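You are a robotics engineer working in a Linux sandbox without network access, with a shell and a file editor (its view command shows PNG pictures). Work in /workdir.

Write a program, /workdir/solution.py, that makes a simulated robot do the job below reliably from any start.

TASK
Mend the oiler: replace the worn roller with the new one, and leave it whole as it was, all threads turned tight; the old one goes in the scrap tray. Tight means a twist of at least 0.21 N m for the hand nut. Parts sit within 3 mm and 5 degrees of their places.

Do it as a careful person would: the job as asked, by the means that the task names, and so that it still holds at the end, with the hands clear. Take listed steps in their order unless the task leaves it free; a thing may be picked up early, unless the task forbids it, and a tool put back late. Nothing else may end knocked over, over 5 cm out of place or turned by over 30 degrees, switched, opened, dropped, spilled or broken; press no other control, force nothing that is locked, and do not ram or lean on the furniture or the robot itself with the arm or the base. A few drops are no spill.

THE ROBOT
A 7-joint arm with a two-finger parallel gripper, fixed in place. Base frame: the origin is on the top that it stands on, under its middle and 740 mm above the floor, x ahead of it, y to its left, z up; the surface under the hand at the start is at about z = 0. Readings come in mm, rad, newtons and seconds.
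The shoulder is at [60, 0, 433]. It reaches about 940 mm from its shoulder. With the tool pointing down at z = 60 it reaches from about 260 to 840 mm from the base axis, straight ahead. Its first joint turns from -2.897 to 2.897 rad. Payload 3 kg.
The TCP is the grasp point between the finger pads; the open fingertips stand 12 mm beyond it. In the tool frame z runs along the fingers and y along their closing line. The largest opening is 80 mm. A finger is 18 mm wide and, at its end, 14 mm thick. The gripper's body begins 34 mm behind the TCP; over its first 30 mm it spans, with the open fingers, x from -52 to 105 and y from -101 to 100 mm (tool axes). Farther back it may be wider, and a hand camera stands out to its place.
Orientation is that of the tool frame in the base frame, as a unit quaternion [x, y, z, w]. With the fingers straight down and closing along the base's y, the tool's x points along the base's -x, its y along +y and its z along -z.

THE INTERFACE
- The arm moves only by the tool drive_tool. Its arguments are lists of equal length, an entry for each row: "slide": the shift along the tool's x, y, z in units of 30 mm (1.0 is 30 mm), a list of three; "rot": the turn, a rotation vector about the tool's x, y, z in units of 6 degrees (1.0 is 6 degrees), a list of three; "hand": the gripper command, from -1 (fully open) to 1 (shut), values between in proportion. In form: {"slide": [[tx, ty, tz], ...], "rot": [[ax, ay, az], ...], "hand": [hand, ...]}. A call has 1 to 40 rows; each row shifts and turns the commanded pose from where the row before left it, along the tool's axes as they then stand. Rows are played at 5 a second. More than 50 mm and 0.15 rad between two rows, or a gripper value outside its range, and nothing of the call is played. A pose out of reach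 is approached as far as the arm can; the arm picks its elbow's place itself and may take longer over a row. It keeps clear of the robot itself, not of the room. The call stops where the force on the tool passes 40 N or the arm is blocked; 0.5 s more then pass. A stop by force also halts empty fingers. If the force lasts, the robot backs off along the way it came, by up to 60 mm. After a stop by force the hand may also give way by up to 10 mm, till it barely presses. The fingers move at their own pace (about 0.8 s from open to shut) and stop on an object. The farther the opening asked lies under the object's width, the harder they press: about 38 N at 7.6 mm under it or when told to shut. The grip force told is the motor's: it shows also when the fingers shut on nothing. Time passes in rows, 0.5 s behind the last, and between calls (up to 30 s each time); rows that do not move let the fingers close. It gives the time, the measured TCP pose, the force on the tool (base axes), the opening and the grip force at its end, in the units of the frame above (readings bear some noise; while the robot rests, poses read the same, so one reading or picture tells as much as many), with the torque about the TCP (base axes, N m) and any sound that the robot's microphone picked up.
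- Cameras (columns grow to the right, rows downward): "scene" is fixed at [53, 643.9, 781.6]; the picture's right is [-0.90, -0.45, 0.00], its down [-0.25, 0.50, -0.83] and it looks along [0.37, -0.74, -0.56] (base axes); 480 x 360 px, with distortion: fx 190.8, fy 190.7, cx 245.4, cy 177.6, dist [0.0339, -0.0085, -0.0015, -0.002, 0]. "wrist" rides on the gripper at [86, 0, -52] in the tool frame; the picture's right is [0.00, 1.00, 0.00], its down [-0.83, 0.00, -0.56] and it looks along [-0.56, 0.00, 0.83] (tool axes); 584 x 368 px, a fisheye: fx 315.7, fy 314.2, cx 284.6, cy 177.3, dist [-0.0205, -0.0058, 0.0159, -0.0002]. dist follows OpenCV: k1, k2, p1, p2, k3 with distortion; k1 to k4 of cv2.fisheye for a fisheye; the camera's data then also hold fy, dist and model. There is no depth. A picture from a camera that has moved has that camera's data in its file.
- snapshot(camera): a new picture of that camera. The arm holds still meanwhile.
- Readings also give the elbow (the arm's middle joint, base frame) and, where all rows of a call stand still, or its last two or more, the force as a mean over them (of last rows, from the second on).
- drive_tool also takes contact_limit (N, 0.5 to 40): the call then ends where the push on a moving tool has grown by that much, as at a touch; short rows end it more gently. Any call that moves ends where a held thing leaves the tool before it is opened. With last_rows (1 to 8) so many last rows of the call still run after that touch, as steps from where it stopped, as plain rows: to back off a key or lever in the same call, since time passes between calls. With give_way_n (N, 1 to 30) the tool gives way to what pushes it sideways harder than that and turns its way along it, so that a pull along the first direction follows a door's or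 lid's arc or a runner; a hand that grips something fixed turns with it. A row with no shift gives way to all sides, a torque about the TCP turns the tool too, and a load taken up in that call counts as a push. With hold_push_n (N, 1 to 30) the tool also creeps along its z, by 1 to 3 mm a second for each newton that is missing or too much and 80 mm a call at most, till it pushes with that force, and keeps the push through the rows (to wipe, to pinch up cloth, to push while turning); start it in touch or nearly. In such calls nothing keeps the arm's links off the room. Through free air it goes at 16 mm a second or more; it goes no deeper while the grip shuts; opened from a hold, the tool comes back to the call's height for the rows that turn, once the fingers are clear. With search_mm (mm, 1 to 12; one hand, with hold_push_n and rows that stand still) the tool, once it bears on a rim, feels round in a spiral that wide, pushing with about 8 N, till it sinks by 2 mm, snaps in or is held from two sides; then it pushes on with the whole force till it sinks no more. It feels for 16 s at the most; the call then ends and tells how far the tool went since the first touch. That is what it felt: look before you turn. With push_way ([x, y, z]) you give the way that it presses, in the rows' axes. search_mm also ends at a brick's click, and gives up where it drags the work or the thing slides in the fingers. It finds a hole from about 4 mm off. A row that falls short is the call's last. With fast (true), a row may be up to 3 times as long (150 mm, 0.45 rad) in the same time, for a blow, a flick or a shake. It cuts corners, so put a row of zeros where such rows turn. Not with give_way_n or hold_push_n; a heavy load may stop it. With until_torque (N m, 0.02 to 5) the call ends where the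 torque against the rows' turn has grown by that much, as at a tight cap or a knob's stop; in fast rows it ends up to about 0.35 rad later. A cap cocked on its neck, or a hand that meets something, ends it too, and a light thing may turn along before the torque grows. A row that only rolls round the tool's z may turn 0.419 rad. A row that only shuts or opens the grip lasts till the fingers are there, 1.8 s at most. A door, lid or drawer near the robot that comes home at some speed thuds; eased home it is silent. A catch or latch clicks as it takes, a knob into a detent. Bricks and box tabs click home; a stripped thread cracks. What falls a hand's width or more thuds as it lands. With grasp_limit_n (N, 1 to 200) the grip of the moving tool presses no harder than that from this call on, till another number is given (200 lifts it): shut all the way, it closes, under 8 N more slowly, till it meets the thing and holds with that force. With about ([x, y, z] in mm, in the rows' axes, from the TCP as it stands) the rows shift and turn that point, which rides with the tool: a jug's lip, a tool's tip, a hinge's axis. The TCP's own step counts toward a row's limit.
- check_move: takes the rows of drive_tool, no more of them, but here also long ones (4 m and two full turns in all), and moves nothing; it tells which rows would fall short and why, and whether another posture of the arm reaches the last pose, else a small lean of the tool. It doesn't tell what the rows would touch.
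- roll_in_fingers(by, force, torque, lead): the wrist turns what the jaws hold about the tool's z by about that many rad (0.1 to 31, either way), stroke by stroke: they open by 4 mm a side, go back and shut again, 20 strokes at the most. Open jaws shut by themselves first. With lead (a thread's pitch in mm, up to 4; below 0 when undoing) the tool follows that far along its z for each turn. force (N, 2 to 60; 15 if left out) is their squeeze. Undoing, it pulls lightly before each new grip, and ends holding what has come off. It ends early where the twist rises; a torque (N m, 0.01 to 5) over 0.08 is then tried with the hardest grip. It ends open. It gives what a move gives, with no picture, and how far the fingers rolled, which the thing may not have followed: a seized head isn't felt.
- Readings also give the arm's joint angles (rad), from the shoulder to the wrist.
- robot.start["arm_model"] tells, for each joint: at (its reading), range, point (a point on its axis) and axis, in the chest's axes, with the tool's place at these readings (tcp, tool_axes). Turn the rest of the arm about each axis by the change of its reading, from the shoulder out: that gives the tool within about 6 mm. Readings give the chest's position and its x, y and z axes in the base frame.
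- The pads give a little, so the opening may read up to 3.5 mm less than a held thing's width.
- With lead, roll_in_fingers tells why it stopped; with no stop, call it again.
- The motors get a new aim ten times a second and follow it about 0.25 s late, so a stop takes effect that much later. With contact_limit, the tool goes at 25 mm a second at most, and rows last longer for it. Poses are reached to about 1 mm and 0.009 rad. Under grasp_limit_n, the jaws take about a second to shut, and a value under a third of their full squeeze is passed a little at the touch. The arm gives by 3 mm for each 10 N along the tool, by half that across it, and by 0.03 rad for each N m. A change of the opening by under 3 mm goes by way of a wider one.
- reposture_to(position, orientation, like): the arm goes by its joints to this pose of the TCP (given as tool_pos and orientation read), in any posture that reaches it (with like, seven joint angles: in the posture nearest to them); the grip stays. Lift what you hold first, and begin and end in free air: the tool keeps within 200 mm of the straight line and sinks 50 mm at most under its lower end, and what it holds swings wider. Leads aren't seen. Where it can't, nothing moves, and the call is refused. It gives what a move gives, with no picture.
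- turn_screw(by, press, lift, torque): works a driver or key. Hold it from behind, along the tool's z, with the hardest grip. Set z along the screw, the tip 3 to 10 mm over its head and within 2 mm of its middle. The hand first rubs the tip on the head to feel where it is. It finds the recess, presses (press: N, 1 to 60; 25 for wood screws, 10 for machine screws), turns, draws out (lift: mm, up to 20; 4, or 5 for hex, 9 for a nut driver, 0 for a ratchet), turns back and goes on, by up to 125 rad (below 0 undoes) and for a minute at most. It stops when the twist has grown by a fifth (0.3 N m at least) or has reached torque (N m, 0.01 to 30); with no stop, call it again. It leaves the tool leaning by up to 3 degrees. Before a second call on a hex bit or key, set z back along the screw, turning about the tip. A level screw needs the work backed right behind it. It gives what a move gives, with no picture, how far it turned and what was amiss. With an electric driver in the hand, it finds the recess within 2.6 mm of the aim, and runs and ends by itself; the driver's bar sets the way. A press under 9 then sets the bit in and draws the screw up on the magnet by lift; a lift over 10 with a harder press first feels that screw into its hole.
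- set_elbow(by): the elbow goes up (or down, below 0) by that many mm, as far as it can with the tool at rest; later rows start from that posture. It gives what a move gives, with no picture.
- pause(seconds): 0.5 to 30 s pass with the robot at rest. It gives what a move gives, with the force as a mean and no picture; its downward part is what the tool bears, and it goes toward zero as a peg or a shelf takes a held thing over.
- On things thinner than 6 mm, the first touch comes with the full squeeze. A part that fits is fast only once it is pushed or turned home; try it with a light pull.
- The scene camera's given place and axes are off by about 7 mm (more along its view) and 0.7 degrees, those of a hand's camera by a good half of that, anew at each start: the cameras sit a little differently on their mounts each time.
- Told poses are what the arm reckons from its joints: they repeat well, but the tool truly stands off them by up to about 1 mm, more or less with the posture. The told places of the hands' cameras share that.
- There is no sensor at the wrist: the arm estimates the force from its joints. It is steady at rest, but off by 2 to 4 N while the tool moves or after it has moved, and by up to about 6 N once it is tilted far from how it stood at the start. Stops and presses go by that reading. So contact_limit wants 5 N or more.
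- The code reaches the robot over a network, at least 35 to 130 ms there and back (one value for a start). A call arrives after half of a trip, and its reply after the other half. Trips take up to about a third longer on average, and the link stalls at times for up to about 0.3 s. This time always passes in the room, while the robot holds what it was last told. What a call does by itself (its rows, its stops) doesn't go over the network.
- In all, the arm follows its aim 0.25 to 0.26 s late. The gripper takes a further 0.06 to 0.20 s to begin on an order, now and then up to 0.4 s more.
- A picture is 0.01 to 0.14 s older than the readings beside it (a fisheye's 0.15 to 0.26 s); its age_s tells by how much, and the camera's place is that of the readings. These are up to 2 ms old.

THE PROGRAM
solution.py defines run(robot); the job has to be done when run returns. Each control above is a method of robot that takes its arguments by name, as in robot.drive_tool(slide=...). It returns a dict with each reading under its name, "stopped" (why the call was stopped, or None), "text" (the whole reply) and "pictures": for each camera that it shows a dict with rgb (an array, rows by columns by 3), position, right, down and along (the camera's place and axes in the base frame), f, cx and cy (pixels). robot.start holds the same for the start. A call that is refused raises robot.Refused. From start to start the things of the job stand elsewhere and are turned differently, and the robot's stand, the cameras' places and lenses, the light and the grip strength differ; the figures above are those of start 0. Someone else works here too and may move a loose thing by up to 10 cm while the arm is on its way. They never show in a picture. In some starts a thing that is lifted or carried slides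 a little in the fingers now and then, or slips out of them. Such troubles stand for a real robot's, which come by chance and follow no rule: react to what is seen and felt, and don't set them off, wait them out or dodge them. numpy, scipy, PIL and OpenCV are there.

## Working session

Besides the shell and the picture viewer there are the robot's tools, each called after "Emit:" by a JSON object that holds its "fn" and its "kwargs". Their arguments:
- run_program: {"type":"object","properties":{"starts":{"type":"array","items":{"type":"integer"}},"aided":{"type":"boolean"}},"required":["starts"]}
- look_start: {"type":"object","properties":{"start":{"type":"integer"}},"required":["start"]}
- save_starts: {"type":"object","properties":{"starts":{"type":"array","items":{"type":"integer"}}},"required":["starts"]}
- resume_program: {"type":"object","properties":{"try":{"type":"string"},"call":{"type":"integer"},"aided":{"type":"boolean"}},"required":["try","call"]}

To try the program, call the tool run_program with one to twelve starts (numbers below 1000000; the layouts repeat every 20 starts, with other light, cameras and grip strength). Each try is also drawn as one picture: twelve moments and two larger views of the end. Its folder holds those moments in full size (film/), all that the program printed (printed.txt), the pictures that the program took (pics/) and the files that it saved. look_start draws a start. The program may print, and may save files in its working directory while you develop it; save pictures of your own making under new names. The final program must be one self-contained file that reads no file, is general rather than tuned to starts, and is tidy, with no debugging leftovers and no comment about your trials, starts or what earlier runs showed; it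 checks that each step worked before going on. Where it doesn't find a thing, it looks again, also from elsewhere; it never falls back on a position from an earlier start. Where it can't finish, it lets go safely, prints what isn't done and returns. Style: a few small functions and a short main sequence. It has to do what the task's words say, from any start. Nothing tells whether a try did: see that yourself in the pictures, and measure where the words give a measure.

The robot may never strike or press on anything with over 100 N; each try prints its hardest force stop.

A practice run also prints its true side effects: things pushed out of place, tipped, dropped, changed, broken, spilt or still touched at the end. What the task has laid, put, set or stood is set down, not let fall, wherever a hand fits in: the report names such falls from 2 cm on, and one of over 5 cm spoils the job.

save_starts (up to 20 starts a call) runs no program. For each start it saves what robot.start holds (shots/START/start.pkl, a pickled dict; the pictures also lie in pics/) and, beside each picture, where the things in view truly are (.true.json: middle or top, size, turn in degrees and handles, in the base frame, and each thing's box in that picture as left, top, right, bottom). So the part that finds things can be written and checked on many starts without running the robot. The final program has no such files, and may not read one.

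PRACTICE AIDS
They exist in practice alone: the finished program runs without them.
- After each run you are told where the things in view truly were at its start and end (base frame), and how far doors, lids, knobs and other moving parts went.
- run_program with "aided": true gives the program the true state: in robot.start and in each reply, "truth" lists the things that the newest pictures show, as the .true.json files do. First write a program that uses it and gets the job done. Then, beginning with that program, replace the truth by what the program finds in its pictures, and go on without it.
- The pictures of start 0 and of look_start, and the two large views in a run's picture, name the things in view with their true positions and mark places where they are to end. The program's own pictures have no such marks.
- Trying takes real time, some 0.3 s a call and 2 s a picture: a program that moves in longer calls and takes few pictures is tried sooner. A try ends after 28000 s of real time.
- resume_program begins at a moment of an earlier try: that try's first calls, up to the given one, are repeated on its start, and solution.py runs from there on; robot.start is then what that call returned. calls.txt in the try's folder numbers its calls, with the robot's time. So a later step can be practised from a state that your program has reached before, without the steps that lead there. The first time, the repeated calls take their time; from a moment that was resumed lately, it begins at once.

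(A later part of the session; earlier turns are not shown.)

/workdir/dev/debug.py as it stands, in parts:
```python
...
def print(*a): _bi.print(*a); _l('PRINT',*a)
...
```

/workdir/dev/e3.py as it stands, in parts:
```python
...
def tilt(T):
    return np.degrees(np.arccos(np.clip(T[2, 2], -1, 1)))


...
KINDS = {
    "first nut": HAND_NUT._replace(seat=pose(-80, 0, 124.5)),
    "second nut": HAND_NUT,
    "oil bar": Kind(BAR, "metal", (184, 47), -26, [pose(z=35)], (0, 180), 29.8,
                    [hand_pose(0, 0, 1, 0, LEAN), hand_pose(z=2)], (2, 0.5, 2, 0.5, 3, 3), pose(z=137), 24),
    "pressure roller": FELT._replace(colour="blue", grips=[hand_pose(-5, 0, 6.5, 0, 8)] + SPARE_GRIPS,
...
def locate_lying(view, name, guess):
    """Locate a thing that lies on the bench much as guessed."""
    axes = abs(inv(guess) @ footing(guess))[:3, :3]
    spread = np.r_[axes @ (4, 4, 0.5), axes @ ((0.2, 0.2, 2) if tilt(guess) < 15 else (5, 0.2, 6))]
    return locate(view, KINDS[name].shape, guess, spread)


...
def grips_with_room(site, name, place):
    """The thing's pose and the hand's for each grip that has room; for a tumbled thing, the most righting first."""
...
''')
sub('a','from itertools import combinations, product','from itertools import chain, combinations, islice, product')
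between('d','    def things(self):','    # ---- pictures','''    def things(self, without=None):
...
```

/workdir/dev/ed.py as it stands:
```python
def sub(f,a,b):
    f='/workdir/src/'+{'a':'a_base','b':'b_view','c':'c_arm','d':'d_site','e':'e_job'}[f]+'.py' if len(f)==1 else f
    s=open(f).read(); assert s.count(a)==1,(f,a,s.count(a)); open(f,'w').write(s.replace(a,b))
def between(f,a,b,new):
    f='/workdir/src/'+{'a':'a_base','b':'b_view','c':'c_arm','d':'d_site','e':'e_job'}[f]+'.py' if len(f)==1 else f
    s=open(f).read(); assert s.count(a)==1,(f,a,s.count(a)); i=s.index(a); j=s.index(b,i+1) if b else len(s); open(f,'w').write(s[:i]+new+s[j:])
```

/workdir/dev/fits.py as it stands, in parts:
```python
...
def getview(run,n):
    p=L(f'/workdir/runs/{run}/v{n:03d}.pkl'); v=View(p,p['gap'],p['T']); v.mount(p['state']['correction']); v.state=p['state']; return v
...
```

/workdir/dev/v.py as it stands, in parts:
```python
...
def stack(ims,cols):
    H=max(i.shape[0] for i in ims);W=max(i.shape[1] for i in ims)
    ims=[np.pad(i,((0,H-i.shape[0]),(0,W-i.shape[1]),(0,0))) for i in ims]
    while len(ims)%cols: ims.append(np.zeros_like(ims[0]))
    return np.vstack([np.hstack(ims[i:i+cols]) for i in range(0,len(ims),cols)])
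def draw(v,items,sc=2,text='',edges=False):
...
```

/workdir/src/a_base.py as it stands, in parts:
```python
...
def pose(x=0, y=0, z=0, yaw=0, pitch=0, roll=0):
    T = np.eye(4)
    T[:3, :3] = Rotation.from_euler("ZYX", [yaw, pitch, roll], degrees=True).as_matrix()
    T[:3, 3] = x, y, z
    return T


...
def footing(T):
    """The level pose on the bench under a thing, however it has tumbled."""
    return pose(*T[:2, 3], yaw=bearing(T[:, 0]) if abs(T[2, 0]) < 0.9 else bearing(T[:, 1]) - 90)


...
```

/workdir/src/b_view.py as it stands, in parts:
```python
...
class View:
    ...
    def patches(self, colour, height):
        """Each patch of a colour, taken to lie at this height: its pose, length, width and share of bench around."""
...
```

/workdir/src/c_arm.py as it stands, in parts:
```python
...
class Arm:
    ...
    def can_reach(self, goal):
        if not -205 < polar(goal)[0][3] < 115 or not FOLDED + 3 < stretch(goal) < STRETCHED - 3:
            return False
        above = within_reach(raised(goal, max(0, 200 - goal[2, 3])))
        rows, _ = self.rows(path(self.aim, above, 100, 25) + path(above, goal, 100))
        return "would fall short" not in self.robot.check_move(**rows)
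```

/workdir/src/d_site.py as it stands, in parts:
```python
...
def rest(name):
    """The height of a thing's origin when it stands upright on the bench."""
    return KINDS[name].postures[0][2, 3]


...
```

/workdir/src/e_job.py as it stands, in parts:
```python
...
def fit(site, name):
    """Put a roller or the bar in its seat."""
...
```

```bash
cd /workdir && cat src/e_job.py
```

```text
# ---------------------------------------------------------------- where things can go

def seat_for(site, name, in_hand):
    """A part's seat, turned so that the arm reaches it; None if the hand would not fit in."""
    kind = KINDS[name]
    frame = apply(in_hand @ inv(kind.seat), cloud(FRAME[1:], 3))
    if (abs(in_hand[1, 2]) > 0.14 or in_hand[2, 2] > -0.7 or within(PALM + fingers(kind.width + 20), frame)
            or within(CAMERA, apply(inv(CAMERA_SEAT), frame))):
        return None
    seats = (site.seat(name) @ pose(yaw=turn) for turn in kind.turns)
    return next((seat for seat in seats if site.arm.can_reach(seat @ inv(in_hand))), None)


def lowered(name, in_hand):
    """The hand's pose, seen from a place on the bench, that puts a thing there as upright as the bench allows."""
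    kind, grip = KINDS[name], inv(in_hand)
    heading, roll, lean = Rotation.from_matrix(grip[:3, :3] * [-1, 1, -1]).as_euler("ZXY", degrees=True)
    pivot, hand = pose(x=grip[0, 3] if kind.shape is ROLLER else 0), hand_cloud(kind.width + 8, 60)
    for share in np.linspace(1, 0, 100):
        tool = hand_pose(heading=heading, lean=share * lean, roll=share * roll)
        tool = pivot @ pose(*-(tool @ in_hand @ pivot)[:3, 3]) @ tool
        if apply(tool, hand)[:, 2].min() > -rest(name) - 3:
            break
    return tool


def place_in_tray(site, name, in_hand):
    """A place in the scrap tray that the arm reaches, as near its middle as may be; or None."""
    if abs(in_hand[1, 2]) > 0.3:
        return None
    places = (site.loose["scrap tray"] @ pose(x, y, 4 + rest(name), turn)
              for x, y in [(0, 0), (10, 0), (-10, 0), *product((16, -16), (9, -9))] for turn in (0, 180))
    return next((place for place in places if site.arm.can_reach(place @ lowered(name, in_hand))), None)


def place_on_bench(site, name, in_hand):
    """The handiest free place, away from the bench's edges and with room to take the thing up again; or None."""
    kind, grip, hand = KINDS[name], lowered(name, in_hand), hand_cloud(80, 25)
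    points = np.vstack([cloud(kind.shape, 12) + [0, 0, 2], apply(grip, hand), apply(kind.grips[0], hand)])
    grid = np.array(list(product(range(-400, 401, 20), range(-400, 401, 20), [rest(name)], (0, 180))))
    places = np.array([site.oiler @ pose(*numbers) for numbers in grid])
    spots = places[:, :2, 3]
    to_edge = CELL * cv2.distanceTransform(np.uint8(site.relief < LEVELS[0]), cv2.DIST_L2, 3)[site.cell(spots)]
    cost = (norm(grid[:, :2], axis=1) + grid[:, 3] / 2 + 1.5 * np.maximum(0, 260 - to_edge)
            + 3 * np.maximum(0, abs(norm(spots, axis=1) - 520) - 100) + 150 * (site.heights(75)[site.cell(spots)] > 0))
    for other, place in site.loose.items():
        cost += 2 * np.maximum(0, (200 if other == "new roller" else 110) - norm(spots - place[:2, 3], axis=1))
    free = (site.headroom(places, points, 20) > 0) & (norm(spots, axis=1) > 380)
    return next((place for place in places[free][np.argsort(cost[free])[:80]] if site.arm.can_reach(place @ grip)),
                None)


# ---------------------------------------------------------------- taking and putting down

def opening_for(name, tool):
    """How wide to open around a thing; a hand that leans sideways has less room over the bench."""
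    return KINDS[name].width + 20 - 25 * abs(tool[2, 1])


def grips_with_room(site, name, place):
    """The thing's pose and the hand's for each grip that has room; for a tumbled thing, the most righting first."""
    kind = KINDS[name]
    options = [(T, raised(footing(T), rest(name)) @ grip)
               for grip, T in product(kind.grips, [place @ pose(yaw=turn) for turn in kind.turns])]
    hand = np.vstack([site.hand_points(kind.width + 20), cloud(fingers(kind.width), 8)])
    room = site.headroom([[goal, withdrawn(goal, 70)] for _, goal in options], hand, 5, without=name).min(1)
    options = [option for option, spare in zip(options, room) if spare > 0]
    if tilt(place) > 15:
        options.sort(key=lambda option: tilt(lowered(name, in_hand := inv(option[1]) @ option[0]) @ in_hand) // 4)
    return options


def choose_grip(site, name, destination):
    """A thing's pose and the hand's on it, if possible such that it can go on to its destination; or None."""
    kind = KINDS[name]
    if name in site.seated:
        places = (site.seat(name) @ pose(yaw=turn) for turn in kind.turns)
        return next(((T, T @ kind.grips[0]) for T in places if site.arm.can_reach(T @ kind.grips[0])), None)
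    reachable = list(islice((option for option in grips_with_room(site, name, site.loose[name])
                             if site.arm.can_reach(option[1])), 2 if tilt(site.loose[name]) < 15 else 1))
    suited = (option for option in reachable if destination(site, name, inv(option[1]) @ option[0]) is not None)
    return next(chain(suited, reachable), None)


def shove(site, name):
    """Push a thing lengthwise with shut fingers to where the hand has room to grip it."""
    arm, kind, place = site.arm, KINDS[name], site.loose[name]
    body = cloud(kind.shape, 12)
    for distance, turn, heading in product((50, 100, 150), kind.turns, (90, -90, 0, 180)):
        ground = footing(place) @ pose(yaw=turn)
        moves = [ground @ pose(x) @ inv(ground) for x in range(0, distance + 26, 5)]
        start = ground @ hand_pose(body[:, 0].min() - 24, 0, 17, heading)
        if (site.headroom([move @ start for move in moves], site.hand_points(0), 5, without=name).min() > 0
                and site.headroom([move @ place for move in moves], body, 0, without=name).min() > -3
                and grips_with_room(site, name, moves[-4] @ place)
                and arm.can_reach(start) and arm.can_reach(moves[-1] @ start)):
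            arm.grip(0)
            site.travel(raised(start, 45))
            if arm.feel(start, 10):
                arm.feel(moves[-1] @ start, 15)
                site.loose[name] = moves[-4] @ place
            arm.feel(raised(moves[0] @ inv(moves[1]) @ arm.aim, 50), 15)
            return site.search(name)
    raise Mishap("there is no room for the hand")


def find_grip(site, name, destination):
    """Choose a grip; where there is no room, map the surroundings better, and then move the thing."""
    choice = choose_grip(site, name, destination)
    if choice is None and name in site.loose:
        point = site.loose[name][:3, 3]
        site.carve([site.look_at(point, 400, [turn], (-5, 10, LEAN)) for turn in range(170, -110, -45)])
        site.search(name)
        if choose_grip(site, name, destination) is None:
            shove(site, name)
        choice = choose_grip(site, name, destination)
    if choice is None:
        raise Mishap("the hand cannot get at it")
    return choice


def displacement(site, name, place):
    """Check in a fresh picture that a loose thing still lies there; return the small move that corrects its place."""
    found, support = locate_lying(site.look(), name, place)
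    if support < 0.55 or norm(step_between(footing(place), footing(found))) > 14:
        raise Mishap(f"the {name} is not where it was")
    return footing(found) @ inv(footing(place))


def release(site, height):
    arm = site.arm
    arm.grip(opening_for(site.held, arm.aim))
    site.held = None
    if not arm.feel(withdrawn(arm.aim, height), 15):
        raise Mishap("the hand did not come clear")


def lift(site, name, in_hand, height):
    """Shut the fingers on a thing, lift it, and see how it lies in them."""
    arm, start = site.arm, site.arm.aim
    arm.grip(0)
    if not -4 < arm.gap - KINDS[name].width < 2:
        raise Mishap("the fingers did not close on it alone")
    site.held, site.in_hand = name, in_hand
    if not arm.feel(height, 20) and site.holds():
        arm.feel(start, 10)
        release(site, height)
        raise Mishap("it did not come free")
    site.loose.pop(name, None)
    site.seated = [other for other in site.seated if other != name]
    site.look()


def take(site, name, destination):
    arm, entry = site.arm, KINDS[name].entry
    place, goal = find_grip(site, name, destination)
    hover = entry + 15 if name in site.seated else 70
    site.travel(withdrawn(goal, hover))
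    arm.grip(opening_for(name, goal))
    if name in site.loose:
        place, goal = displacement(site, name, place) @ np.array([place, goal])
    arm.go(withdrawn(goal, hover - 5))
    if not arm.feel(goal, 10):
        raise Mishap("the hand met something on its way down")
    lift(site, name, inv(arm.tool) @ place, entry + 6 if name in site.seated else 45)


def set_down(site, place):
    """Lower the held thing from above a place until it rests there, and let go."""
    arm, name = site.arm, site.held
    goal = place @ lowered(name, site.in_hand)
    arm.go(raised(goal, arm.aim[2, 3] - goal[2, 3] - 5), step=15)
    arm.feel(raised(goal, -1.5), 8)
    if not site.holds():
        raise Mishap("it slipped out of the fingers")
    if arm.tool[2, 3] > goal[2, 3] + 10:
        raise Mishap("something lies in the way")
    site.loose[name] = place
    release(site, 30)


def park(site):
    place = place_on_bench(site, site.held, site.in_hand)
    if place is None:
        raise Mishap("there is no free place on the bench")
    site.travel(raised(place @ lowered(site.held, site.in_hand), 55))
    site.look()
    set_down(site, place)


def fetch(site, name, destination):
    """Get a thing into the hand in a way that suits its destination, and return that place."""
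    for _ in range(7):
        if not site.held:
            take(site, name, destination)
        place = destination(site, name, site.in_hand) if site.gauged else None
        if place is not None:
            return place
        park(site)
        site.search(name)
    raise Mishap("no grip was found that suits")


# ---------------------------------------------------------------- fitting parts

TRIAL_SHIFTS = [(0, 0), (0, 0), (0.9, 0), (-0.9, 0), (0, 0.9), (0, -0.9)]
PITCH, THREAD, TIGHT = 1.25, 7.5, 0.44


def height_over(site, seat):
    """How high the held part still is over its seat, at its highest end."""
    points = cloud(KINDS[site.held].shape, 50)
    return (apply(inv(seat) @ site.arm.tool @ site.in_hand, points) - points)[:, 2].max()


def line_up(site, seat):
    """Bring the held part over its seat, and judge both from the same picture."""
    site.travel(raised(seat @ inv(site.in_hand), KINDS[site.held].entry + 14))
    oiler, support = locate(site.look(), site.assembly(), site.oiler, (0.7, 0.7, 0.4, 0.05, 0.05, 0.15))
    if not site.gauged or seat_for(site, site.held, site.in_hand) is None:
        raise Mishap("it no longer lies right in the fingers")
    step = step_between(site.oiler, oiler) * [1, 1, 0, 0, 0, 1]
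    return site.oiler @ nudge(step) @ inv(site.oiler) @ seat if support > 0.5 and norm(step) < 2.5 else seat


def hang_in(site, rim):
    """Dip one end of a roller into its slot, feel along for the end wall, and lower the other end."""
    arm, corner = site.arm, pose(-69.7, 0, -21)
    rim, grip = rim @ corner, inv(site.in_hand @ corner)
    arm.go(rim @ pose(2.5, 0, 6, pitch=-4.5) @ grip, step=5)
    if arm.feel(-11, 8, step=2):
        arm.feel(rim @ pose(-4, 0, -5, pitch=-4.5) @ grip, 5, step=0.5)
        wall = step_between(rim, arm.tool @ inv(grip))[0]
        if arm.feel(rim @ pose(wall + 0.4, 0, -5) @ grip, 10, step=2):
            arm.feel(-6, 10, step=2)


def slip_on(site, tip):
    """Lower the bar or a nut over the studs; a nut that bears on the tip is felt round till it sinks."""
    arm, is_nut = site.arm, KINDS[site.held].shape is NUT
    arm.go(raised(tip, 5) @ inv(site.in_hand), step=5)
    arm.feel(-12 if is_nut else -13, 8, step=2)
    if is_nut and height_over(site, tip) > -3:
        arm.play([arm.aim] * 2, hold_push_n=8, search_mm=3.5, push_way=(-arm.tool[2, :3]).tolist())


def enter(site, seat):
    """Start the held part into its slots or over its studs."""
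    kind = KINDS[site.held]
    for shift in TRIAL_SHIFTS:
        start = hang_in if kind.shape is ROLLER else slip_on
        start(site, line_up(site, seat) @ pose(*shift, kind.entry))
        in_hand = site.in_hand
        site.look()
        height, site.in_hand = height_over(site, seat), in_hand
        if site.gauged and height < kind.entry - (2.5 if kind.shape is NUT else 3.5):
            return
        if not site.arm.feel(22, 25):
            break
    raise Mishap("it would not go in")


def off_seat(site, name):
    """Look at a part in the oiler from the side; return its shift and turn from its seat, or None if not there."""
    kind, point = KINDS[name], site.seat(name)[:3, 3]
    side = bearing(facing(site.oiler, (90, -90))[:, 0]) - bearing(point - SHOULDER)
    view, others = site.look_at(point, 190, (side, side + 180), (-10, 5, LEAN)), site.assembly(without=name)
    seat = locate(view, others, site.oiler, (0.7, 0.7, 0.7, 0.05, 0.05, 0.15))[0] @ kind.seat
    spread = (0.4, 0.4, 4, 1, 1, 0.01) if kind.shape is NUT else (1, 1, 4, 1, 1.5, 1)
    found, support = locate(view, kind.shape, seat, spread, shifted(others, -kind.seat[:3, 3]))
    return step_between(seat, found) if support > 0.5 else None


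def is_seated(site, name):
    error = off_seat(site, name)
    return error is not None and norm(error[:3]) < 3.5 and norm(error[3:]) < 4


def fit(site, name):
    """Put a roller or the bar in its seat."""
    if name not in site.seated:
        seat = fetch(site, name, seat_for)
        enter(site, seat)
        bottom = (seat @ inv(site.in_hand))[2, 3]
        site.arm.feel(bottom - 2 - site.arm.aim[2, 3], 10)
        if site.arm.tool[2, 3] > bottom + 6 or not site.holds():
            raise Mishap("it stuck on the way down")
        site.seated.append(name)
        release(site, KINDS[name].entry + 10)
    if not is_seated(site, name):
        take(site, name, seat_for)
        raise Mishap("it did not sit right")


# ---------------------------------------------------------------- the nuts

def straddle(site, name):
    """Put the open fingers round a nut on its stud, with the wrist in the middle of its range."""
    arm, kind = site.arm, KINDS[name]
    centre = raised(site.seat(name), site.slack[name])[:3, 3]
    goal = pose(*centre, bearing(centre - SHOULDER) + 45) @ kind.grips[0]
    site.travel(raised(goal, 30))
    arm.grip(kind.width + 12)
    arm.go(raised(goal, 22))
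    if not arm.feel(goal, 10):
        raise Mishap("the hand met something on its way down")


def stroke(site, name, way, squeeze):
    """Wind the wrist back with open fingers, grip a nut and turn it: on if way is 1, off if it is -1."""
    arm, width = site.arm, KINDS[name].width
    arm.grip(width + 12)
    arm.spin(arm.roll_left(-way))
    arm.grip(width - squeeze)
    if abs(arm.gap - width) > 4:
        raise Mishap("the fingers did not close on it")
    angle = min(arm.roll_left(way), (site.slack[name] - 0.3) * 360 / PITCH) if way > 0 else arm.roll_left(way)
    arm.spin(angle, PITCH if way > 0 or site.slack[name] < THREAD else 0)
    site.slack[name] = min(site.slack[name] - angle * PITCH / 360, THREAD + 0.5)


def unscrew(site, name):
    arm = site.arm
    straddle(site, name)
    for _ in range(16):
        stroke(site, name, -1, 20)
        if site.slack[name] > THREAD + 0.1:
            start = arm.aim
            if arm.feel(4, 8, step=1):
                return lift(site, name, inv(KINDS[name].grips[0]), 18)
            arm.go(start)
    raise Mishap("it did not come off its stud")


def tighten(site, name):
    """Turn a nut until the wrist feels it come tight."""
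    arm, site.slack[name] = site.arm, 0.5
    for _ in range(6):
        straddle(site, name)
        arm.note(arm.robot.roll_in_fingers(by=8, force=25, lead=PITCH, torque=TIGHT))
        arm.aim, arm.opening = arm.tool, arm.gap
        is_tight = "rose to the torque" in (arm.reply["stopped"] or "")
        arm.feel(30, 15)
        if is_tight:
            return
    raise Mishap("it did not come tight")


def screw_on(site, name):
    if name not in site.seated:
        enter(site, fetch(site, name, seat_for))
        site.seated.append(name)
        site.slack[name] = THREAD
        release(site, 20)
    straddle(site, name)
    while site.slack[name] > 0.5:
        stroke(site, name, 1, 4)
    site.arm.grip(KINDS[name].width + 12)
    site.arm.feel(30, 15)
    tighten(site, name)
    if not is_seated(site, name):
        raise Mishap("it did not run down its stud")


# ---------------------------------------------------------------- the job

def lay_aside(site, name):
    if name in site.seated:
        unscrew(site, name) if KINDS[name].shape is NUT else take(site, name, place_on_bench)
    if site.held:
        park(site)


def scrap(site, name):
    if name in site.loose and within([box(190, 120, (0, 40))], apply(inv(site.loose["scrap tray"]) @ site.loose[name],
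                                                                    np.zeros((1, 3)))):
        return
    place = fetch(site, name, place_in_tray)
    site.travel(raised(place @ lowered(name, site.in_hand), 70))
    move = displacement(site, "scrap tray", site.loose["scrap tray"])
    site.loose["scrap tray"] = move @ site.loose["scrap tray"]
    set_down(site, move @ place)


def get_clear(site):
    arm = site.arm
    if not site.holds():
        arm.grip(arm.gap + 15)
    arm.feel(max(10, 175 - arm.tool[2, 3]), 25)


def recover(site, name):
    """Get clear, and find out afresh where things are."""
    if site.held and not site.holds():
        site.held, site.loose[name] = None, raised(footing(site.arm.tool @ site.in_hand), rest(name))
    get_clear(site)
    if name == "worn roller":
        site.search("scrap tray")
    if site.held:
        return
    by_oiler = name in site.seated or norm((site.loose[name] - site.seat(name))[:2, 3]) < 25
    error = off_seat(site, name) if by_oiler else None
    site.seated = [other for other in site.seated if other != name]
    if error is not None:
        site.loose.pop(name, None)
        site.seated.append(name)
        site.slack[name] = np.clip(error[2] - 1, 0, THREAD)
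    else:
        site.search(name)


def persist(site, step, name):
    for _ in range(8):
        try:
            if not site.held:
                site.arm.unwind()
            return step(site, name)
        except Mishap as trouble:
            print(f"The {name}: {trouble}.")
            recover(site, name)
    raise Mishap(f"the {name} could not be dealt with")


def give_up(site):
    """Put down what the hand holds, and leave the hand up in the air."""
    with suppress(Mishap):
        if site.holds():
            park(site)
    get_clear(site)


JOB = [(lay_aside, "first nut"), (lay_aside, "second nut"), (lay_aside, "oil bar"), (lay_aside, "pressure roller"),
       (scrap, "worn roller"), (fit, "new roller"), (fit, "pressure roller"), (fit, "oil bar"),
       (screw_on, "second nut"), (screw_on, "first nut")]


def run(robot):
    site, to_do = Site(robot), list(JOB)
    try:
        survey(site)
        while to_do:
            persist(site, *to_do[0])
            to_do.pop(0)
        print("The oiler is mended.")
    except Mishap as trouble:
        give_up(site)
        print(f"Stopped: {trouble}. Not done:", ", ".join(f"{step.__name__} {name}" for step, name in to_do))
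```

```bash
cd /workdir && cat dev/debug.py dev/fits.py dev/rel2.py dev/ed.py dev/blk.sh mk.sh
```

```text
# ======== practice wrapper
import pickle as _pk, time as _tm, builtins as _bi, traceback as _tb
np.set_printoptions(suppress=True,precision=2,linewidth=250)
_S={'n':0,'t0':_tm.time(),'truth':None,'calls':0,'log':open('log.txt','w')}
def _l(*a): _bi.print(*a,file=_S['log']); _S['log'].flush()
def print(*a): _bi.print(*a); _l('PRINT',*a)
class _Spy:
    def __init__(s,r): s._r=r; s.start=r.start; s.Refused=r.Refused; s.last=r.start
    def __getattr__(s,k):
        f=getattr(s._r,k)
        def g(**kw):
            r=f(**kw); _S['calls']+=1
            if k=='snapshot':
                _S['truth']=r.get('truth'); p=dict(r['pictures'][kw['camera']]); p['truth']=r.get('truth'); p['gap']=s.last['finger_gap']
                p['T']=pose(*s.last['tool_pos']); p['T'][:3,:3]=Rotation.from_quat(s.last['orientation']).as_matrix()
                st=_S.get('site')
                if st: p['state']={a:getattr(st,a,None) for a in('correction','oiler','seated','loose','held','in_hand')}
                p['rgb']=cv2.imencode('.webp',p['rgb'],[cv2.IMWRITE_WEBP_QUALITY,101])[1]
                _pk.dump(p,open(f"v{_S['n']:03d}.pkl",'wb')); _l(f"       PIC {_S['n']}"); _S['n']+=1
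            elif k=='check_move':
                if 'would fall short' in r['text']: _l('       check:',r['text'][:110])
            else:
                s.last=r; o={a:b for a,b in kw.items() if a not in('slide','rot','hand')}
                _l(f"{r['clock']:6.1f} #{_S['calls']} {k[:5]} n{len(kw.get('hand',[]))}",*o.values(),r['tool_pos'],'F',r['wrist_force'],'Tz',r['torque'][2],'gap',r['finger_gap'],r['finger_force'],(r['stopped'] or '')[:90],('OUT' if 'out of reach' in r['text'] else ''),'q37',r['joint angles'][2],r['joint angles'][6],[l[:150] for l in r['text'].split('\n') if 'sound' in l or 'heard' in l or 'rolled' in l or 'first touch' in l] or '')
            return r
        return g
def _p(T): return None if T is None else np.r_[T[:3,3],Rotation.from_matrix(T[:3,:3]).as_euler('ZYX',degrees=True)]
def _truth(name):
    name={'first nut':'hand nut','second nut':'hand nut'}.get(name,name)
    return [(t.get('centre'),t.get('yaw'),t.get('tilt')) for t in _S['truth'] or [] if t['name']==name]
_locate=locate
def locate(view,shape,guess,spread,*a):
    T,q=_locate(view,shape,guess,spread,*a); nm={id(ROLLER):'ROLLER',id(BAR):'BAR',id(NUT):'NUT',id(TRAY):'TRAY'}.get(id(shape),'oiler')
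    _S.setdefault('fits',[]).append((_S['n']-1,nm,guess,T,q,spread)); _pk.dump(_S['fits'],open('fits.pkl','wb'))
    _l('       locate',nm,_p(T),'moved',step_between(guess,T),'q',round(q,2)); return T,q
_init=Site.__init__
def _i(s,r): _init(s,r); _S['site']=s
Site.__init__=_i
_gauge=Site.gauge
def _g(site,view):
    _gauge(site,view); _l('       INHAND',site.held,step_between(inv(KINDS[site.held].grips[0]),site.in_hand),'oil',_p(inv(site.oiler)@site.arm.tool@site.in_hand),'truth',_truth(site.held) or '')
Site.gauge=_g
def _wrap(fn):
    f=globals().get(fn)
    if f is None: return
    def g(site,*a,**k):
        _l('==',fn,[x for x in a if isinstance(x,str)],f"real {_tm.time()-_S['t0']:.0f}")
        try: r=f(site,*a,**k)
        except Mishap as e: _l('!! MISHAP in',fn,':',e); raise
        if fn=='calibrate': _l('   FIX',step_between(np.eye(4),site.correction),'OILER',_p(site.oiler))
        if fn=='survey': _l('   LOOSE',{n:_p(T) for n,T in site.loose.items()}); _pk.dump((site.relief,site.oiler[:2,3]-CELL*CELLS/2,site.heights(5)),open('relief.pkl','wb'))
        if fn in('is_seated','off_seat'): _l('   SEATED',r)
        return r
    g.__name__=fn; globals()[fn]=g
for _f in 'find_oiler calibrate survey take park enter line_up hang_in slip_on unscrew is_seated off_seat tighten straddle recover persist'.split(): _wrap(_f)
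_ho=height_over
def height_over(site,seat):
    h=_ho(site,seat); _l('   HEIGHT',round(h,1),'part',_p(inv(seat)@site.arm.tool@site.in_hand)); return h
_ti=tighten
def tighten(site,name):
    _ti(site,name)
    if not VERIFY: return
    arm=site.arm
    def yaw():
        site.look(); s=site.seat(name)[:2,3]
        return [(t[0][2],t[1]) for t in _truth(name) if norm(t[0][:2]-s)<10]
    y0=yaw(); straddle(site,name); arm.grip(0); arm.play([arm.aim]*3); t0=arm.reply['torque'][2]
    arm.spin(60); arm.play([arm.aim]*3); t1=arm.reply['torque'][2]; arm.grip(40); arm.play([arm.aim]*3); t2=arm.reply['torque'][2]; arm.feel(30,15)
    _l('   VERIFY',y0,yaw(),t0,t1,t2)
VERIFY=True
_run=run
def run(robot):
    try: _run(_Spy(robot))
    except Exception: _l(_tb.format_exc()); raise
    _bi.print('END real',round(_tm.time()-_S['t0']),'cpu',round(_tm.process_time()))
# fits.py run scale cols pic pic ...   (draws the fits made in those pictures)
from v import *
SH={'ROLLER':ROLLER,'BAR':BAR,'NUT':NUT,'TRAY':TRAY}
def getview(run,n):
    p=L(f'/workdir/runs/{run}/v{n:03d}.pkl'); v=View(p,p['gap'],p['T']); v.mount(p['state']['correction']); v.state=p['state']; return v
def asm(v): return sum((shifted(KINDS[n].shape,KINDS[n].seat[:3,3]) for n in v.state['seated']),FRAME)
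if __name__=='__main__':
    sc,cols=float(sys.argv[1]),int(sys.argv[2]); ims=[]
    for a in sys.argv[3:]:
        run,ns=a.split(':'); F=L(f'/workdir/runs/{run}/fits.pkl')
        for n in map(int,ns.split(',')):
            v=getview(run,n); it={f[1]:f for f in F if f[0]==n}
            ims.append(draw(v,[(SH.get(k) or asm(v),f[3]) for k,f in it.items()],sc,f'{run}:{n} '+' '.join(f'{f[4]:.2f}' for f in it.values())))
    cv2.imwrite('/workdir/pics/a.png',stack(ims,cols))
from fits import *
class S(Site):
    def __init__(s): s.relief=np.full((CELLS,CELLS),LEVELS[0],np.float32); s.votes=np.zeros((CELLS,CELLS))
def show(site,run,h):
    im=cv2.applyColorMap(np.uint8(np.clip(h,0,290)/290*255),cv2.COLORMAP_JET).transpose(1,0,2)[::-1].copy()
    im=cv2.resize(im,None,fx=2,fy=2,interpolation=cv2.INTER_NEAREST); org=site.oiler[:2,3]-CELL*CELLS/2
    def px(p): return int((p[0]-org[0])/CELL*2),int(CELLS*2-(p[1]-org[1])/CELL*2)
    for f in sorted(glob.glob(f'/workdir/runs/{run}/v*.pkl'))[:9]:
        for t in L(f)['truth'] or []:
            if t.get('centre') and t.get('size'):
                T=pose(*t['centre'],t.get('yaw') or 0); s=np.array(t['size'])/2
                P=apply(T,np.array([[-1,-1,0],[1,-1,0],[1,1,0],[-1,1,0]])*s)
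                cv2.polylines(im,[np.array([px(p) for p in P])],True,(255,255,255),1)
    cv2.putText(im,run,(5,20),0,.6,(255,255,255),2)
    return im
def survey_views(run):
    log=open(f'/workdir/runs/{run}/log.txt').read(); pre=log[:log.index('== calibrate')]; import re
    ns=[int(x) for x in re.findall(r'PIC (\d+)',pre)]; first=int(re.findall(r'PIC (\d+)',pre[:pre.rindex('locate oiler')])[-1])+1
    st=getview(run,ns[-1]+1).state; site=S(); site.oiler,site.seated,site.loose=st['oiler'],["worn roller", "pressure roller", "oil bar", "first nut", "second nut"],{k:T for k,T in st['loose'].items()}
    vs=[getview(run,n) for n in ns if n>=first]
    for v in vs: v.mount(st['correction'])
    return site,vs
if __name__=='__main__':
    ims=[]
    for run in sys.argv[1:]:
        site,vs=survey_views(run); t=time.time(); site.carve(vs); print(time.time()-t)
        ims.append(show(site,run,site.heights(0)))
        if run=='015_start0':
            vs=[getview(run,n) for n in range(19,26)]; site.seated,site.loose=vs[0].state['seated'],vs[0].state['loose']; site.carve(vs)
            ims.append(show(site,run,site.heights(0)))
    cv2.imwrite('/workdir/pics/a.png',stack(ims,4))
def sub(f,a,b):
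    f='/workdir/src/'+{'a':'a_base','b':'b_view','c':'c_arm','d':'d_site','e':'e_job'}[f]+'.py' if len(f)==1 else f
    s=open(f).read(); assert s.count(a)==1,(f,a,s.count(a)); open(f,'w').write(s.replace(a,b))
def between(f,a,b,new):
    f='/workdir/src/'+{'a':'a_base','b':'b_view','c':'c_arm','d':'d_site','e':'e_job'}[f]+'.py' if len(f)==1 else f
    s=open(f).read(); assert s.count(a)==1,(f,a,s.count(a)); i=s.index(a); j=s.index(b,i+1) if b else len(s); open(f,'w').write(s[:i]+new+s[j:])
#!/bin/sh
# blk.sh run pattern occurrence lines width
awk -v n="$2" -v k="${3:-1}" -v m="${4:-40}" 'index($0,n)>0{c++} c>=k&&p<m{print;p++}' /workdir/runs/$1/log.txt | grep -v "check:\|PIC" | sed 's/stopped in row \([0-9]*\): the force on the tool changed by.*q37/CONTACT@\1 q37/; s/  */ /g; s/q37 [^ ]* [^ ]*//' | cut -c1-${5:-190}
#!/bin/sh
cd /workdir; cat src/*.py $1 > solution.py; python3 -m pyflakes solution.py 2>/dev/null; python3 -c "import ast;ast.parse(open('solution.py').read())"; wc -l solution.py
```

```bash
cd /workdir/dev && cat v.py && cat > e11.py <<'EOF'
from ed import *
between('e','''    reachable = list(islice(''','''def shove''','''    options = grips_with_room(site, name, site.loose[name])
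    upright = options[:40] if tilt(site.loose[name]) < 15 else []
    suited = ((T, tool) for T, tool in upright if destination(site, name, inv(tool) @ T) is not None)
    return next((option for option in chain(suited, options) if site.arm.can_reach(option[1])), None)


''')
sub('a','chain, combinations, islice, product','chain, combinations, product')
sub('/workdir/dev/debug.py',"straddle recover persist'","straddle recover persist shove find_grip fetch set_down'")
EOF
python3 e11.py && cd .. && ./mk.sh dev/debug.py && grep -n "PIC\|locate NUT\|MISHAP" runs/016_start7/log.txt | sed -n 1,80p | cut -c1-200
```

```text
import sys,pickle,glob,time
for f in('a_base','b_view','c_arm','d_site','e_job'): exec(open(f'/workdir/src/{f}.py').read())
np.set_printoptions(suppress=True,precision=2,linewidth=200)
def L(f):
    p=pickle.load(open(f,'rb'))
    if isinstance(p,dict) and 'rgb' in p and p['rgb'].ndim<3: p['rgb']=cv2.imdecode(p['rgb'],1)
    return p
def stack(ims,cols):
    H=max(i.shape[0] for i in ims);W=max(i.shape[1] for i in ims)
    ims=[np.pad(i,((0,H-i.shape[0]),(0,W-i.shape[1]),(0,0))) for i in ims]
    while len(ims)%cols: ims.append(np.zeros_like(ims[0]))
    return np.vstack([np.hstack(ims[i:i+cols]) for i in range(0,len(ims),cols)])
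def draw(v,items,sc=2,text='',edges=False):
    im=(255*(v.lens['rgb'][...,::-1]/255.)**.75).astype(np.uint8)
    if edges: im[v.edge_distance.min(2)==0]=(0,255,0)
    im[v.blind&(np.indices(v.blind.shape).sum(0)%6==0)]=(255,255,0)
    im=cv2.resize(im,None,fx=sc,fy=sc,interpolation=cv2.INTER_CUBIC)
    for shape,T in items:
        C=inv(v.camera)@T; P,_=outline(shape,C)
        for x,y in (v.pixels(apply(C,P))+.5)*sc-.5:
            if abs(x)+abs(y)<1e4: cv2.circle(im,(int(round(x)),int(round(y))),1,(255,0,255),-1)
    cv2.putText(im,text,(5,20),0,.6,(0,255,255),2)
    return im
1264 solution.py
3:       PIC 0
7:       PIC 1
9:       PIC 2
11:       PIC 3
13:       PIC 4
15:       PIC 5
17:       PIC 6
19:       PIC 7
21:       PIC 8
77:       PIC 9
78:       locate NUT [469.12 145.29 154.53 157.4   -0.13   0.45] moved [ 0.83 -0.51  0.13  0.4   0.1   0.  ] q 0.86
82:       PIC 10
83:       locate NUT [550.89 -12.91  65.63   0.12  -0.68   0.21] moved [ 0.45  1.14 -0.6   0.38 -0.67  0.  ] q 0.9
139:       PIC 11
140:       locate NUT [628.18 145.99 153.48 160.41   0.22  -0.1 ] moved [ 1.41 -0.01  0.08  0.03  0.13 -0.  ] q 0.86
144:!! MISHAP in park : the arm was stopped on its way
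150:       PIC 12
151:       locate NUT [462.23   3.05  10.55 177.62   0.07   0.1 ] moved [-0.46  0.21  0.05  0.1   0.07 -0.  ] q 0.83
160:       PIC 13
165:       PIC 14
180:       PIC 15
185:       PIC 16
200:       PIC 17
204:       PIC 18
216:       PIC 19
222:       PIC 20
227:       PIC 21
237:       PIC 22
243:       PIC 23
249:       PIC 24
259:       PIC 25
270:       PIC 26
278:       PIC 27
286:!! MISHAP in take : it did not come free
292:       PIC 28
297:       PIC 29
303:       PIC 30
309:       PIC 31
319:       PIC 32
329:       PIC 33
337:       PIC 34
343:       PIC 35
349:       PIC 36
356:       PIC 37
366:       PIC 38
374:       PIC 39
375:       locate NUT [460.04   3.13   9.8   -2.38  -0.06  -0.04] moved [-2.2  -0.01 -0.75  0.06  0.01  0.01] q 0.69
380:       PIC 40
381:       locate NUT [459.78   3.4   54.04  -2.5   -3.2    0.11] moved [-0.39  0.55 -1.31  0.1  -3.2  -0.01] q 0.5
382:       locate NUT [461.03   3.42  53.17  -2.46  -4.19   0.56] moved [ 0.87  0.63 -2.18  0.56 -4.19  0.05] q 0.51
383:       locate NUT [460.99   3.33  53.22  -2.47  -4.22   0.3 ] moved [-0.24  0.53 -2.12  0.31  5.78 -0.02] q 0.52
384:       locate NUT [461.1    2.99  56.6   -2.53  11.59  -1.43] moved [ 1.41  0.2   1.39 -1.43  1.59 -0.  ] q 0.47
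385:       locate NUT [461.06   2.87  56.38  -2.43 -16.66   0.52] moved [-0.22  0.08  1.03  0.54  5.34 -0.01] q 0.41
386:       locate NUT [471.16   2.48  54.8   -2.56  25.84  -0.17] moved [11.93  0.14  3.78 -0.16  3.84 -0.02] q 0.63
387:       locate NUT [462.29   2.84  57.72  -2.36 -29.67   0.27] moved [0.92 0.11 1.63 0.34 5.33 0.03] q 0.4
388:       locate NUT [455.83   3.28  58.72  -2.57  34.62   1.14] moved [-3.15  0.26  0.78  1.15 -0.38 -0.  ] q 0.48
389:       locate NUT [466.7    2.81  57.66  -2.37 -54.02   0.69] moved [ 3.08  0.26 -1.85  0.77 -4.02  0.  ] q 0.35
390:       locate NUT [460.29   3.34  52.74  -2.59  51.79   0.17] moved [ 5.23  0.52 -0.44  0.18  1.79  0.01] q 0.38
395:       PIC 41
396:       locate NUT [633.41 145.97 151.38   0.45   0.38   0.61] moved [ 4.15  0.3  -0.07  0.29  0.2  -0.  ] q 0.49
397:       locate NUT [631.8  146.91 154.58   0.44  -1.49   0.03] moved [ 2.53  1.27  3.12 -0.29 -1.67 -0.01] q 0.75
405:       PIC 42
406:       locate NUT [623.17 142.95 136.     2.24  -1.14   0.22] moved [-0.  0. -0. -0. -0. -0.] q 0.0
407:       locate NUT [623.17 142.95 136.     2.24  -1.13   0.22] moved [-0.  0.  0. -0.  0.  0.] q 0.0
408:       locate NUT [622.32 142.89 138.39   2.14 -11.18   0.23] moved [-0.01 -0.   -0.01  0.   -0.04  0.  ] q 0.0
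409:       locate NUT [623.58 142.99 133.5    2.33   8.87   0.23] moved [-0.   -0.    0.01 -0.    0.01 -0.  ] q 0.0
410:       locate NUT [620.8  142.8  141.03   2.01 -23.14   0.26] moved [ 0.  0.  0. -0. -0.  0.] q 0.0
411:       locate NUT [623.47 143.01 130.46   2.46  20.88   0.26] moved [-0.02  0.    0.01  0.    0.01  0.  ] q 0.0
412:       locate NUT [618.56 142.69 143.45   1.84 -36.13   0.34] moved [ 0.  0.  0. -0. -0.  0.] q 0.0
413:       locate NUT [622.64 143.01 127.28   2.62  33.89   0.34] moved [-0.05  0.    0.01  0.    0.02 -0.  ] q 0.0
414:       locate NUT [615.39 142.55 145.54   1.56 -51.13   0.53] moved [ 0. -0. -0. -0. -0.  0.] q 0.0
415:       locate NUT [620.87 142.97 123.89   2.89  48.86   0.52] moved [ 0.  0. -0. -0.  0.  0.] q 0.0
416:!! MISHAP in enter : it cannot be made out between the fingers
423:       PIC 43
424:       locate NUT [628.36 144.73 147.03   0.43   1.67  -0.19] moved [-0.74 -0.38 -2.29 -0.23  1.27 -0.01] q 0.4
425:       locate NUT [642.93 147.07 153.46   0.45  -1.41  -0.03] moved [13.81  1.85  4.24 -0.07 -1.81  0.01] q 0.67
433:       PIC 44
434:       locate NUT [631.9  146.32 135.29   1.11   0.34  -0.27] moved [ 0. -0. -0. -0.  0.  0.] q 0.0
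435:       locate NUT [631.9  146.32 135.29   1.11   0.34  -0.27] moved [ 0. -0. -0. -0.  0.  0.] q 0.0
436:       locate NUT [630.35 146.28 140.1    1.08  -9.66  -0.27] moved [ 0. -0.  0. -0. -0.  0.] q 0.0
```

```bash
cd /workdir/dev && cat > t14.py <<'EOF'
from fits import *
def tr(v,name):
    name={'first nut':'hand nut','second nut':'hand nut'}.get(name,name)
    return [(t.get('centre'),t.get('yaw'),t.get('tilt')) for t in v.lens['truth'] or [] if t['name']==name]
def P(T): return np.r_[T[:3,3],Rotation.from_matrix(T[:3,:3]).as_euler('ZYX',degrees=True)]
ims=[]
def test(run,n,name):
    v=getview(run,n); kind=KINDS[name]
    for c,yaw,tl in tr(v,name):
        if c[2]>40: continue
        t=time.time()
        # guess as spot would
        gs=[footing(T) for T,*size,bench in v.patches(kind.colour,rest(name)+kind.level) if np.allclose(size,kind.patch,rtol=.22,atol=5) and bench>.3 and norm(T[:2,3]-c[:2])<25]
        g=gs[0] if gs else pose(c[0]+2,c[1]-2,0,yaw or 0)
        fits=[locate_lying(v,name,g@p) for p in kind.postures]
        b=max(fits,key=lambda fit: fit[1]+0.03*(fit is fits[0]))
        print(run,n,name,'patch' if gs else 'NOPATCH','truth',c,yaw,tl,'dist',round(norm(v.camera[:3,3]-c)),'->',P(b[0]),np.array([f[1] for f in fits]),round(time.time()-t,1))
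        ims.append(draw(v,[(kind.shape,b[0])],1,f'{run}:{n}'))
if __name__=='__main__':
    for n in (12,13,14,36,37,38,39): test('016_start7',n,'second nut')
    for n in list(range(18,29))+[75]:
        for nm in ('pressure roller','worn roller'): test('015_start7',n,nm)
    cv2.imwrite('/workdir/pics/a.png',stack(ims[:12],3))
EOF
python3 t14.py
```

```text
016_start7 12 second nut patch truth [550.0, -15.0, 8.0] 13.0 0 dist 295 -> [549.83 -15.39  10.62 178.94  -0.11  -0.05] [0.9  0.59 0.63 0.6  0.44 0.34 0.36 0.5  0.43 0.43 0.39 0.35 0.44 0.56] 2.2
016_start7 12 second nut patch truth [464.0, 3.0, 8.0] 117.0 180 dist 260 -> [462.22   3.03  10.55 177.87  -0.11  -0.08] [0.84 0.85 0.48 0.48 0.47 0.52 0.41 0.43 0.42 0.37 0.4  0.41 0.42 0.46] 2.1
016_start7 13 second nut patch truth [550.0, -15.0, 8.0] 13.0 0 dist 292 -> [550.25 -14.42  10.24  90.95  -0.02   0.03] [0.91 0.65 0.64 0.64 0.49 0.52 0.38 0.48 0.53 0.52 0.48 0.35 0.5  0.49] 1.9
016_start7 13 second nut patch truth [464.0, 3.0, 8.0] 117.0 180 dist 279 -> [464.32   5.45  10.83  86.56  -0.11  -0.03] [0.84 0.82 0.63 0.62 0.52 0.39 0.48 0.54 0.55 0.55 0.4  0.52 0.59 0.62] 1.9
016_start7 14 second nut NOPATCH truth [550.0, -15.0, 8.0] 13.0 0 dist 259 -> [552.  -17.   10.5  13.    0.    0. ] [0. 0. 0. 0. 0. 0. 0. 0. 0. 0. 0. 0. 0. 0.] 1.5
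016_start7 14 second nut patch truth [464.0, 3.0, 8.0] 117.0 180 dist 208 -> [ 463.51    3.66    4.37   15.57   -0.18 -179.74] [0.6  0.72 0.46 0.46 0.39 0.32 0.44 0.51 0.51 0.55 0.4  0.32 0.33 0.46] 2.3
016_start7 36 second nut patch truth [550.0, -15.0, 8.0] 13.0 0 dist 297 -> [549.67 -14.21  10.26  89.18   0.09   0.01] [0.9  0.66 0.62 0.6  0.54 0.51 0.4  0.44 0.49 0.53 0.49 0.42 0.53 0.47] 2.1
016_start7 36 second nut patch truth [464.0, 3.0, 8.0] 117.0 180 dist 284 -> [463.93   5.19  10.25  83.24  -0.12  -0.1 ] [0.81 0.78 0.67 0.61 0.49 0.39 0.44 0.6  0.57 0.52 0.43 0.51 0.54 0.66] 2.1
016_start7 37 second nut patch truth [550.0, -15.0, 8.0] 13.0 0 dist 279 -> [550.04 -13.95  10.48 126.93   0.09   0.02] [0.9  0.64 0.64 0.56 0.52 0.36 0.49 0.54 0.56 0.49 0.36 0.51 0.55 0.62] 2.2
016_start7 37 second nut patch truth [464.0, 3.0, 8.0] 117.0 180 dist 266 -> [463.86   3.64   4.46  87.8   -0.24 179.77] [0.79 0.86 0.59 0.57 0.51 0.36 0.48 0.51 0.55 0.48 0.37 0.5  0.51 0.64] 2.2
016_start7 38 second nut patch truth [550.0, -15.0, 8.0] 13.0 0 dist 362 -> [549.81 -13.82  10.61  86.86  -0.09  -0.04] [0.88 0.61 0.62 0.55 0.46 0.41 0.43 0.44 0.47 0.44 0.43 0.41 0.55 0.51] 2.0
016_start7 38 second nut patch truth [464.0, 3.0, 8.0] 117.0 180 dist 366 -> [464.45   4.98  10.15  81.96  -0.08  -0.01] [0.83 0.75 0.57 0.51 0.35 0.46 0.52 0.5  0.5  0.4  0.54 0.55 0.57 0.55] 2.3
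016_start7 39 second nut patch truth [550.0, -15.0, 8.0] 13.0 0 dist 211 -> [549.38 -14.6   10.46 177.02   0.08   0.12] [0.91 0.59 0.52 0.47 0.31 0.27 0.4  0.47 0.49 0.49 0.38 0.47 0.38 0.48] 2.3
016_start7 39 second nut patch truth [464.0, 3.0, 8.0] 117.0 180 dist 148 -> [ 462.96    3.      5.16 -179.36    0.09 -179.97] [0.67 0.85 0.45 0.46 0.35 0.21 0.35 0.43 0.46 0.41 0.37 0.25 0.35 0.5 ] 2.9
015_start7 18 pressure roller NOPATCH truth [370.0, -94.0, 21.0] 0.0 0 dist 526 -> [372. -96.  21.  -0.   0.   0.] [0. 0. 0. 0. 0.] 0.8
015_start7 18 worn roller patch truth [732.0, 234.0, 20.0] 95.0 101 dist 315 -> [732.13 234.71  18.36  95.07   0.36 -80.73] [0.53 0.74 0.75 0.82 0.8 ] 1.4
015_start7 19 pressure roller NOPATCH truth [370.0, -94.0, 21.0] 0.0 0 dist 456 -> [372. -96.  21.   0.   0.   0.] [0. 0. 0. 0. 0.] 0.9
015_start7 19 worn roller NOPATCH truth [732.0, 234.0, 20.0] 95.0 101 dist 241 -> [732.92 234.74  18.36  95.2   -0.21  99.52] [0.49 0.72 0.82 0.81 0.81] 1.7
015_start7 20 pressure roller patch truth [370.0, -94.0, 21.0] 0.0 0 dist 633 -> [369.75 -93.92  20.81   2.26  -0.04  -0.04] [0.75 0.65 0.57 0.61 0.64] 0.9
015_start7 20 worn roller NOPATCH truth [732.0, 234.0, 20.0] 95.0 101 dist 382 -> [731.85 233.87  20.12  95.05   0.15 -86.17] [0.54 0.71 0.73 0.74 0.73] 1.3
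015_start7 21 pressure roller NOPATCH truth [370.0, -94.0, 21.0] 0.0 0 dist 492 -> [372. -96.  21.  -0.   0.  -0.] [0. 0. 0. 0. 0.] 0.8
015_start7 21 worn roller NOPATCH truth [732.0, 234.0, 20.0] 95.0 101 dist 289 -> [732.09 235.44  18.97  94.88   0.59 -78.31] [0.66 0.75 0.83 0.84 0.84] 1.6
015_start7 22 pressure roller NOPATCH truth [370.0, -94.0, 21.0] 0.0 0 dist 614 -> [372. -96.  21.  -0.   0.  -0.] [0. 0. 0. 0. 0.] 0.8
015_start7 22 worn roller NOPATCH truth [732.0, 234.0, 20.0] 95.0 101 dist 456 -> [732.08 234.37  19.06  95.81  -1.43 -79.67] [0.7  0.81 0.84 0.87 0.88] 1.4
015_start7 23 pressure roller NOPATCH truth [370.0, -94.0, 21.0] 0.0 0 dist 496 -> [376.9  -92.12  19.17   7.91  -2.18 -60.42] [0.12 0.18 0.09 0.12 0.19] 0.9
015_start7 23 worn roller NOPATCH truth [732.0, 234.0, 20.0] 95.0 101 dist 417 -> [734.45 234.88  18.99  94.95   0.04  96.8 ] [0.61 0.72 0.74 0.74 0.72] 1.2
015_start7 24 pressure roller NOPATCH truth [370.0, -94.0, 21.0] 0.0 0 dist 498 -> [372. -96.  21.  -0.   0.   0.] [0. 0. 0. 0. 0.] 0.8
015_start7 24 worn roller patch truth [732.0, 234.0, 20.0] 95.0 101 dist 397 -> [732.38 234.79  19.17  95.55  -0.02 -82.41] [0.49 0.75 0.79 0.81 0.79] 1.3
015_start7 25 pressure roller NOPATCH truth [370.0, -94.0, 21.0] 0.0 0 dist 498 -> [372. -96.  21.   0.   0.  -0.] [0. 0. 0. 0. 0.] 0.8
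015_start7 25 worn roller patch truth [732.0, 234.0, 20.0] 95.0 101 dist 397 -> [732.08 234.64  19.46  95.26   0.39  93.04] [0.48 0.74 0.79 0.79 0.79] 1.3
015_start7 26 pressure roller NOPATCH truth [370.0, -94.0, 21.0] 0.0 0 dist 498 -> [372. -96.  21.  -0.   0.   0.] [0. 0. 0. 0. 0.] 0.8
015_start7 26 worn roller patch truth [732.0, 234.0, 20.0] 95.0 101 dist 397 -> [732.43 234.96  18.58  95.62  -0.22 -82.47] [0.49 0.76 0.79 0.8  0.8 ] 1.2
015_start7 27 pressure roller NOPATCH truth [370.0, -94.0, 21.0] 0.0 0 dist 650 -> [372. -96.  21.  -0.   0.  -0.] [0. 0. 0. 0. 0.] 0.7
015_start7 27 worn roller patch truth [732.0, 234.0, 20.0] 95.0 101 dist 460 -> [732.44 233.85  17.88  95.6   -0.81 -78.87] [0.41 0.64 0.76 0.81 0.81] 1.1
015_start7 28 pressure roller NOPATCH truth [370.0, -94.0, 21.0] 0.0 0 dist 727 -> [372. -96.  21.   0.   0.  -0.] [0. 0. 0. 0. 0.] 0.7
015_start7 28 worn roller patch truth [732.0, 234.0, 20.0] 95.0 101 dist 606 -> [730.29 235.49  20.87  96.29  -0.72  96.38] [0.65 0.73 0.78 0.77 0.78] 1.0
015_start7 75 pressure roller NOPATCH truth [370.0, -94.0, 21.0] 0.0 0 dist 469 -> [372. -96.  21.   0.   0.   0.] [0. 0. 0. 0. 0.] 0.8
015_start7 75 worn roller NOPATCH truth [732.0, 234.0, 20.0] 95.0 101 dist 176 -> [731.98 235.25  19.58  95.05  -1.37 -82.62] [0.57 0.72 0.75 0.75 0.71] 1.4
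```

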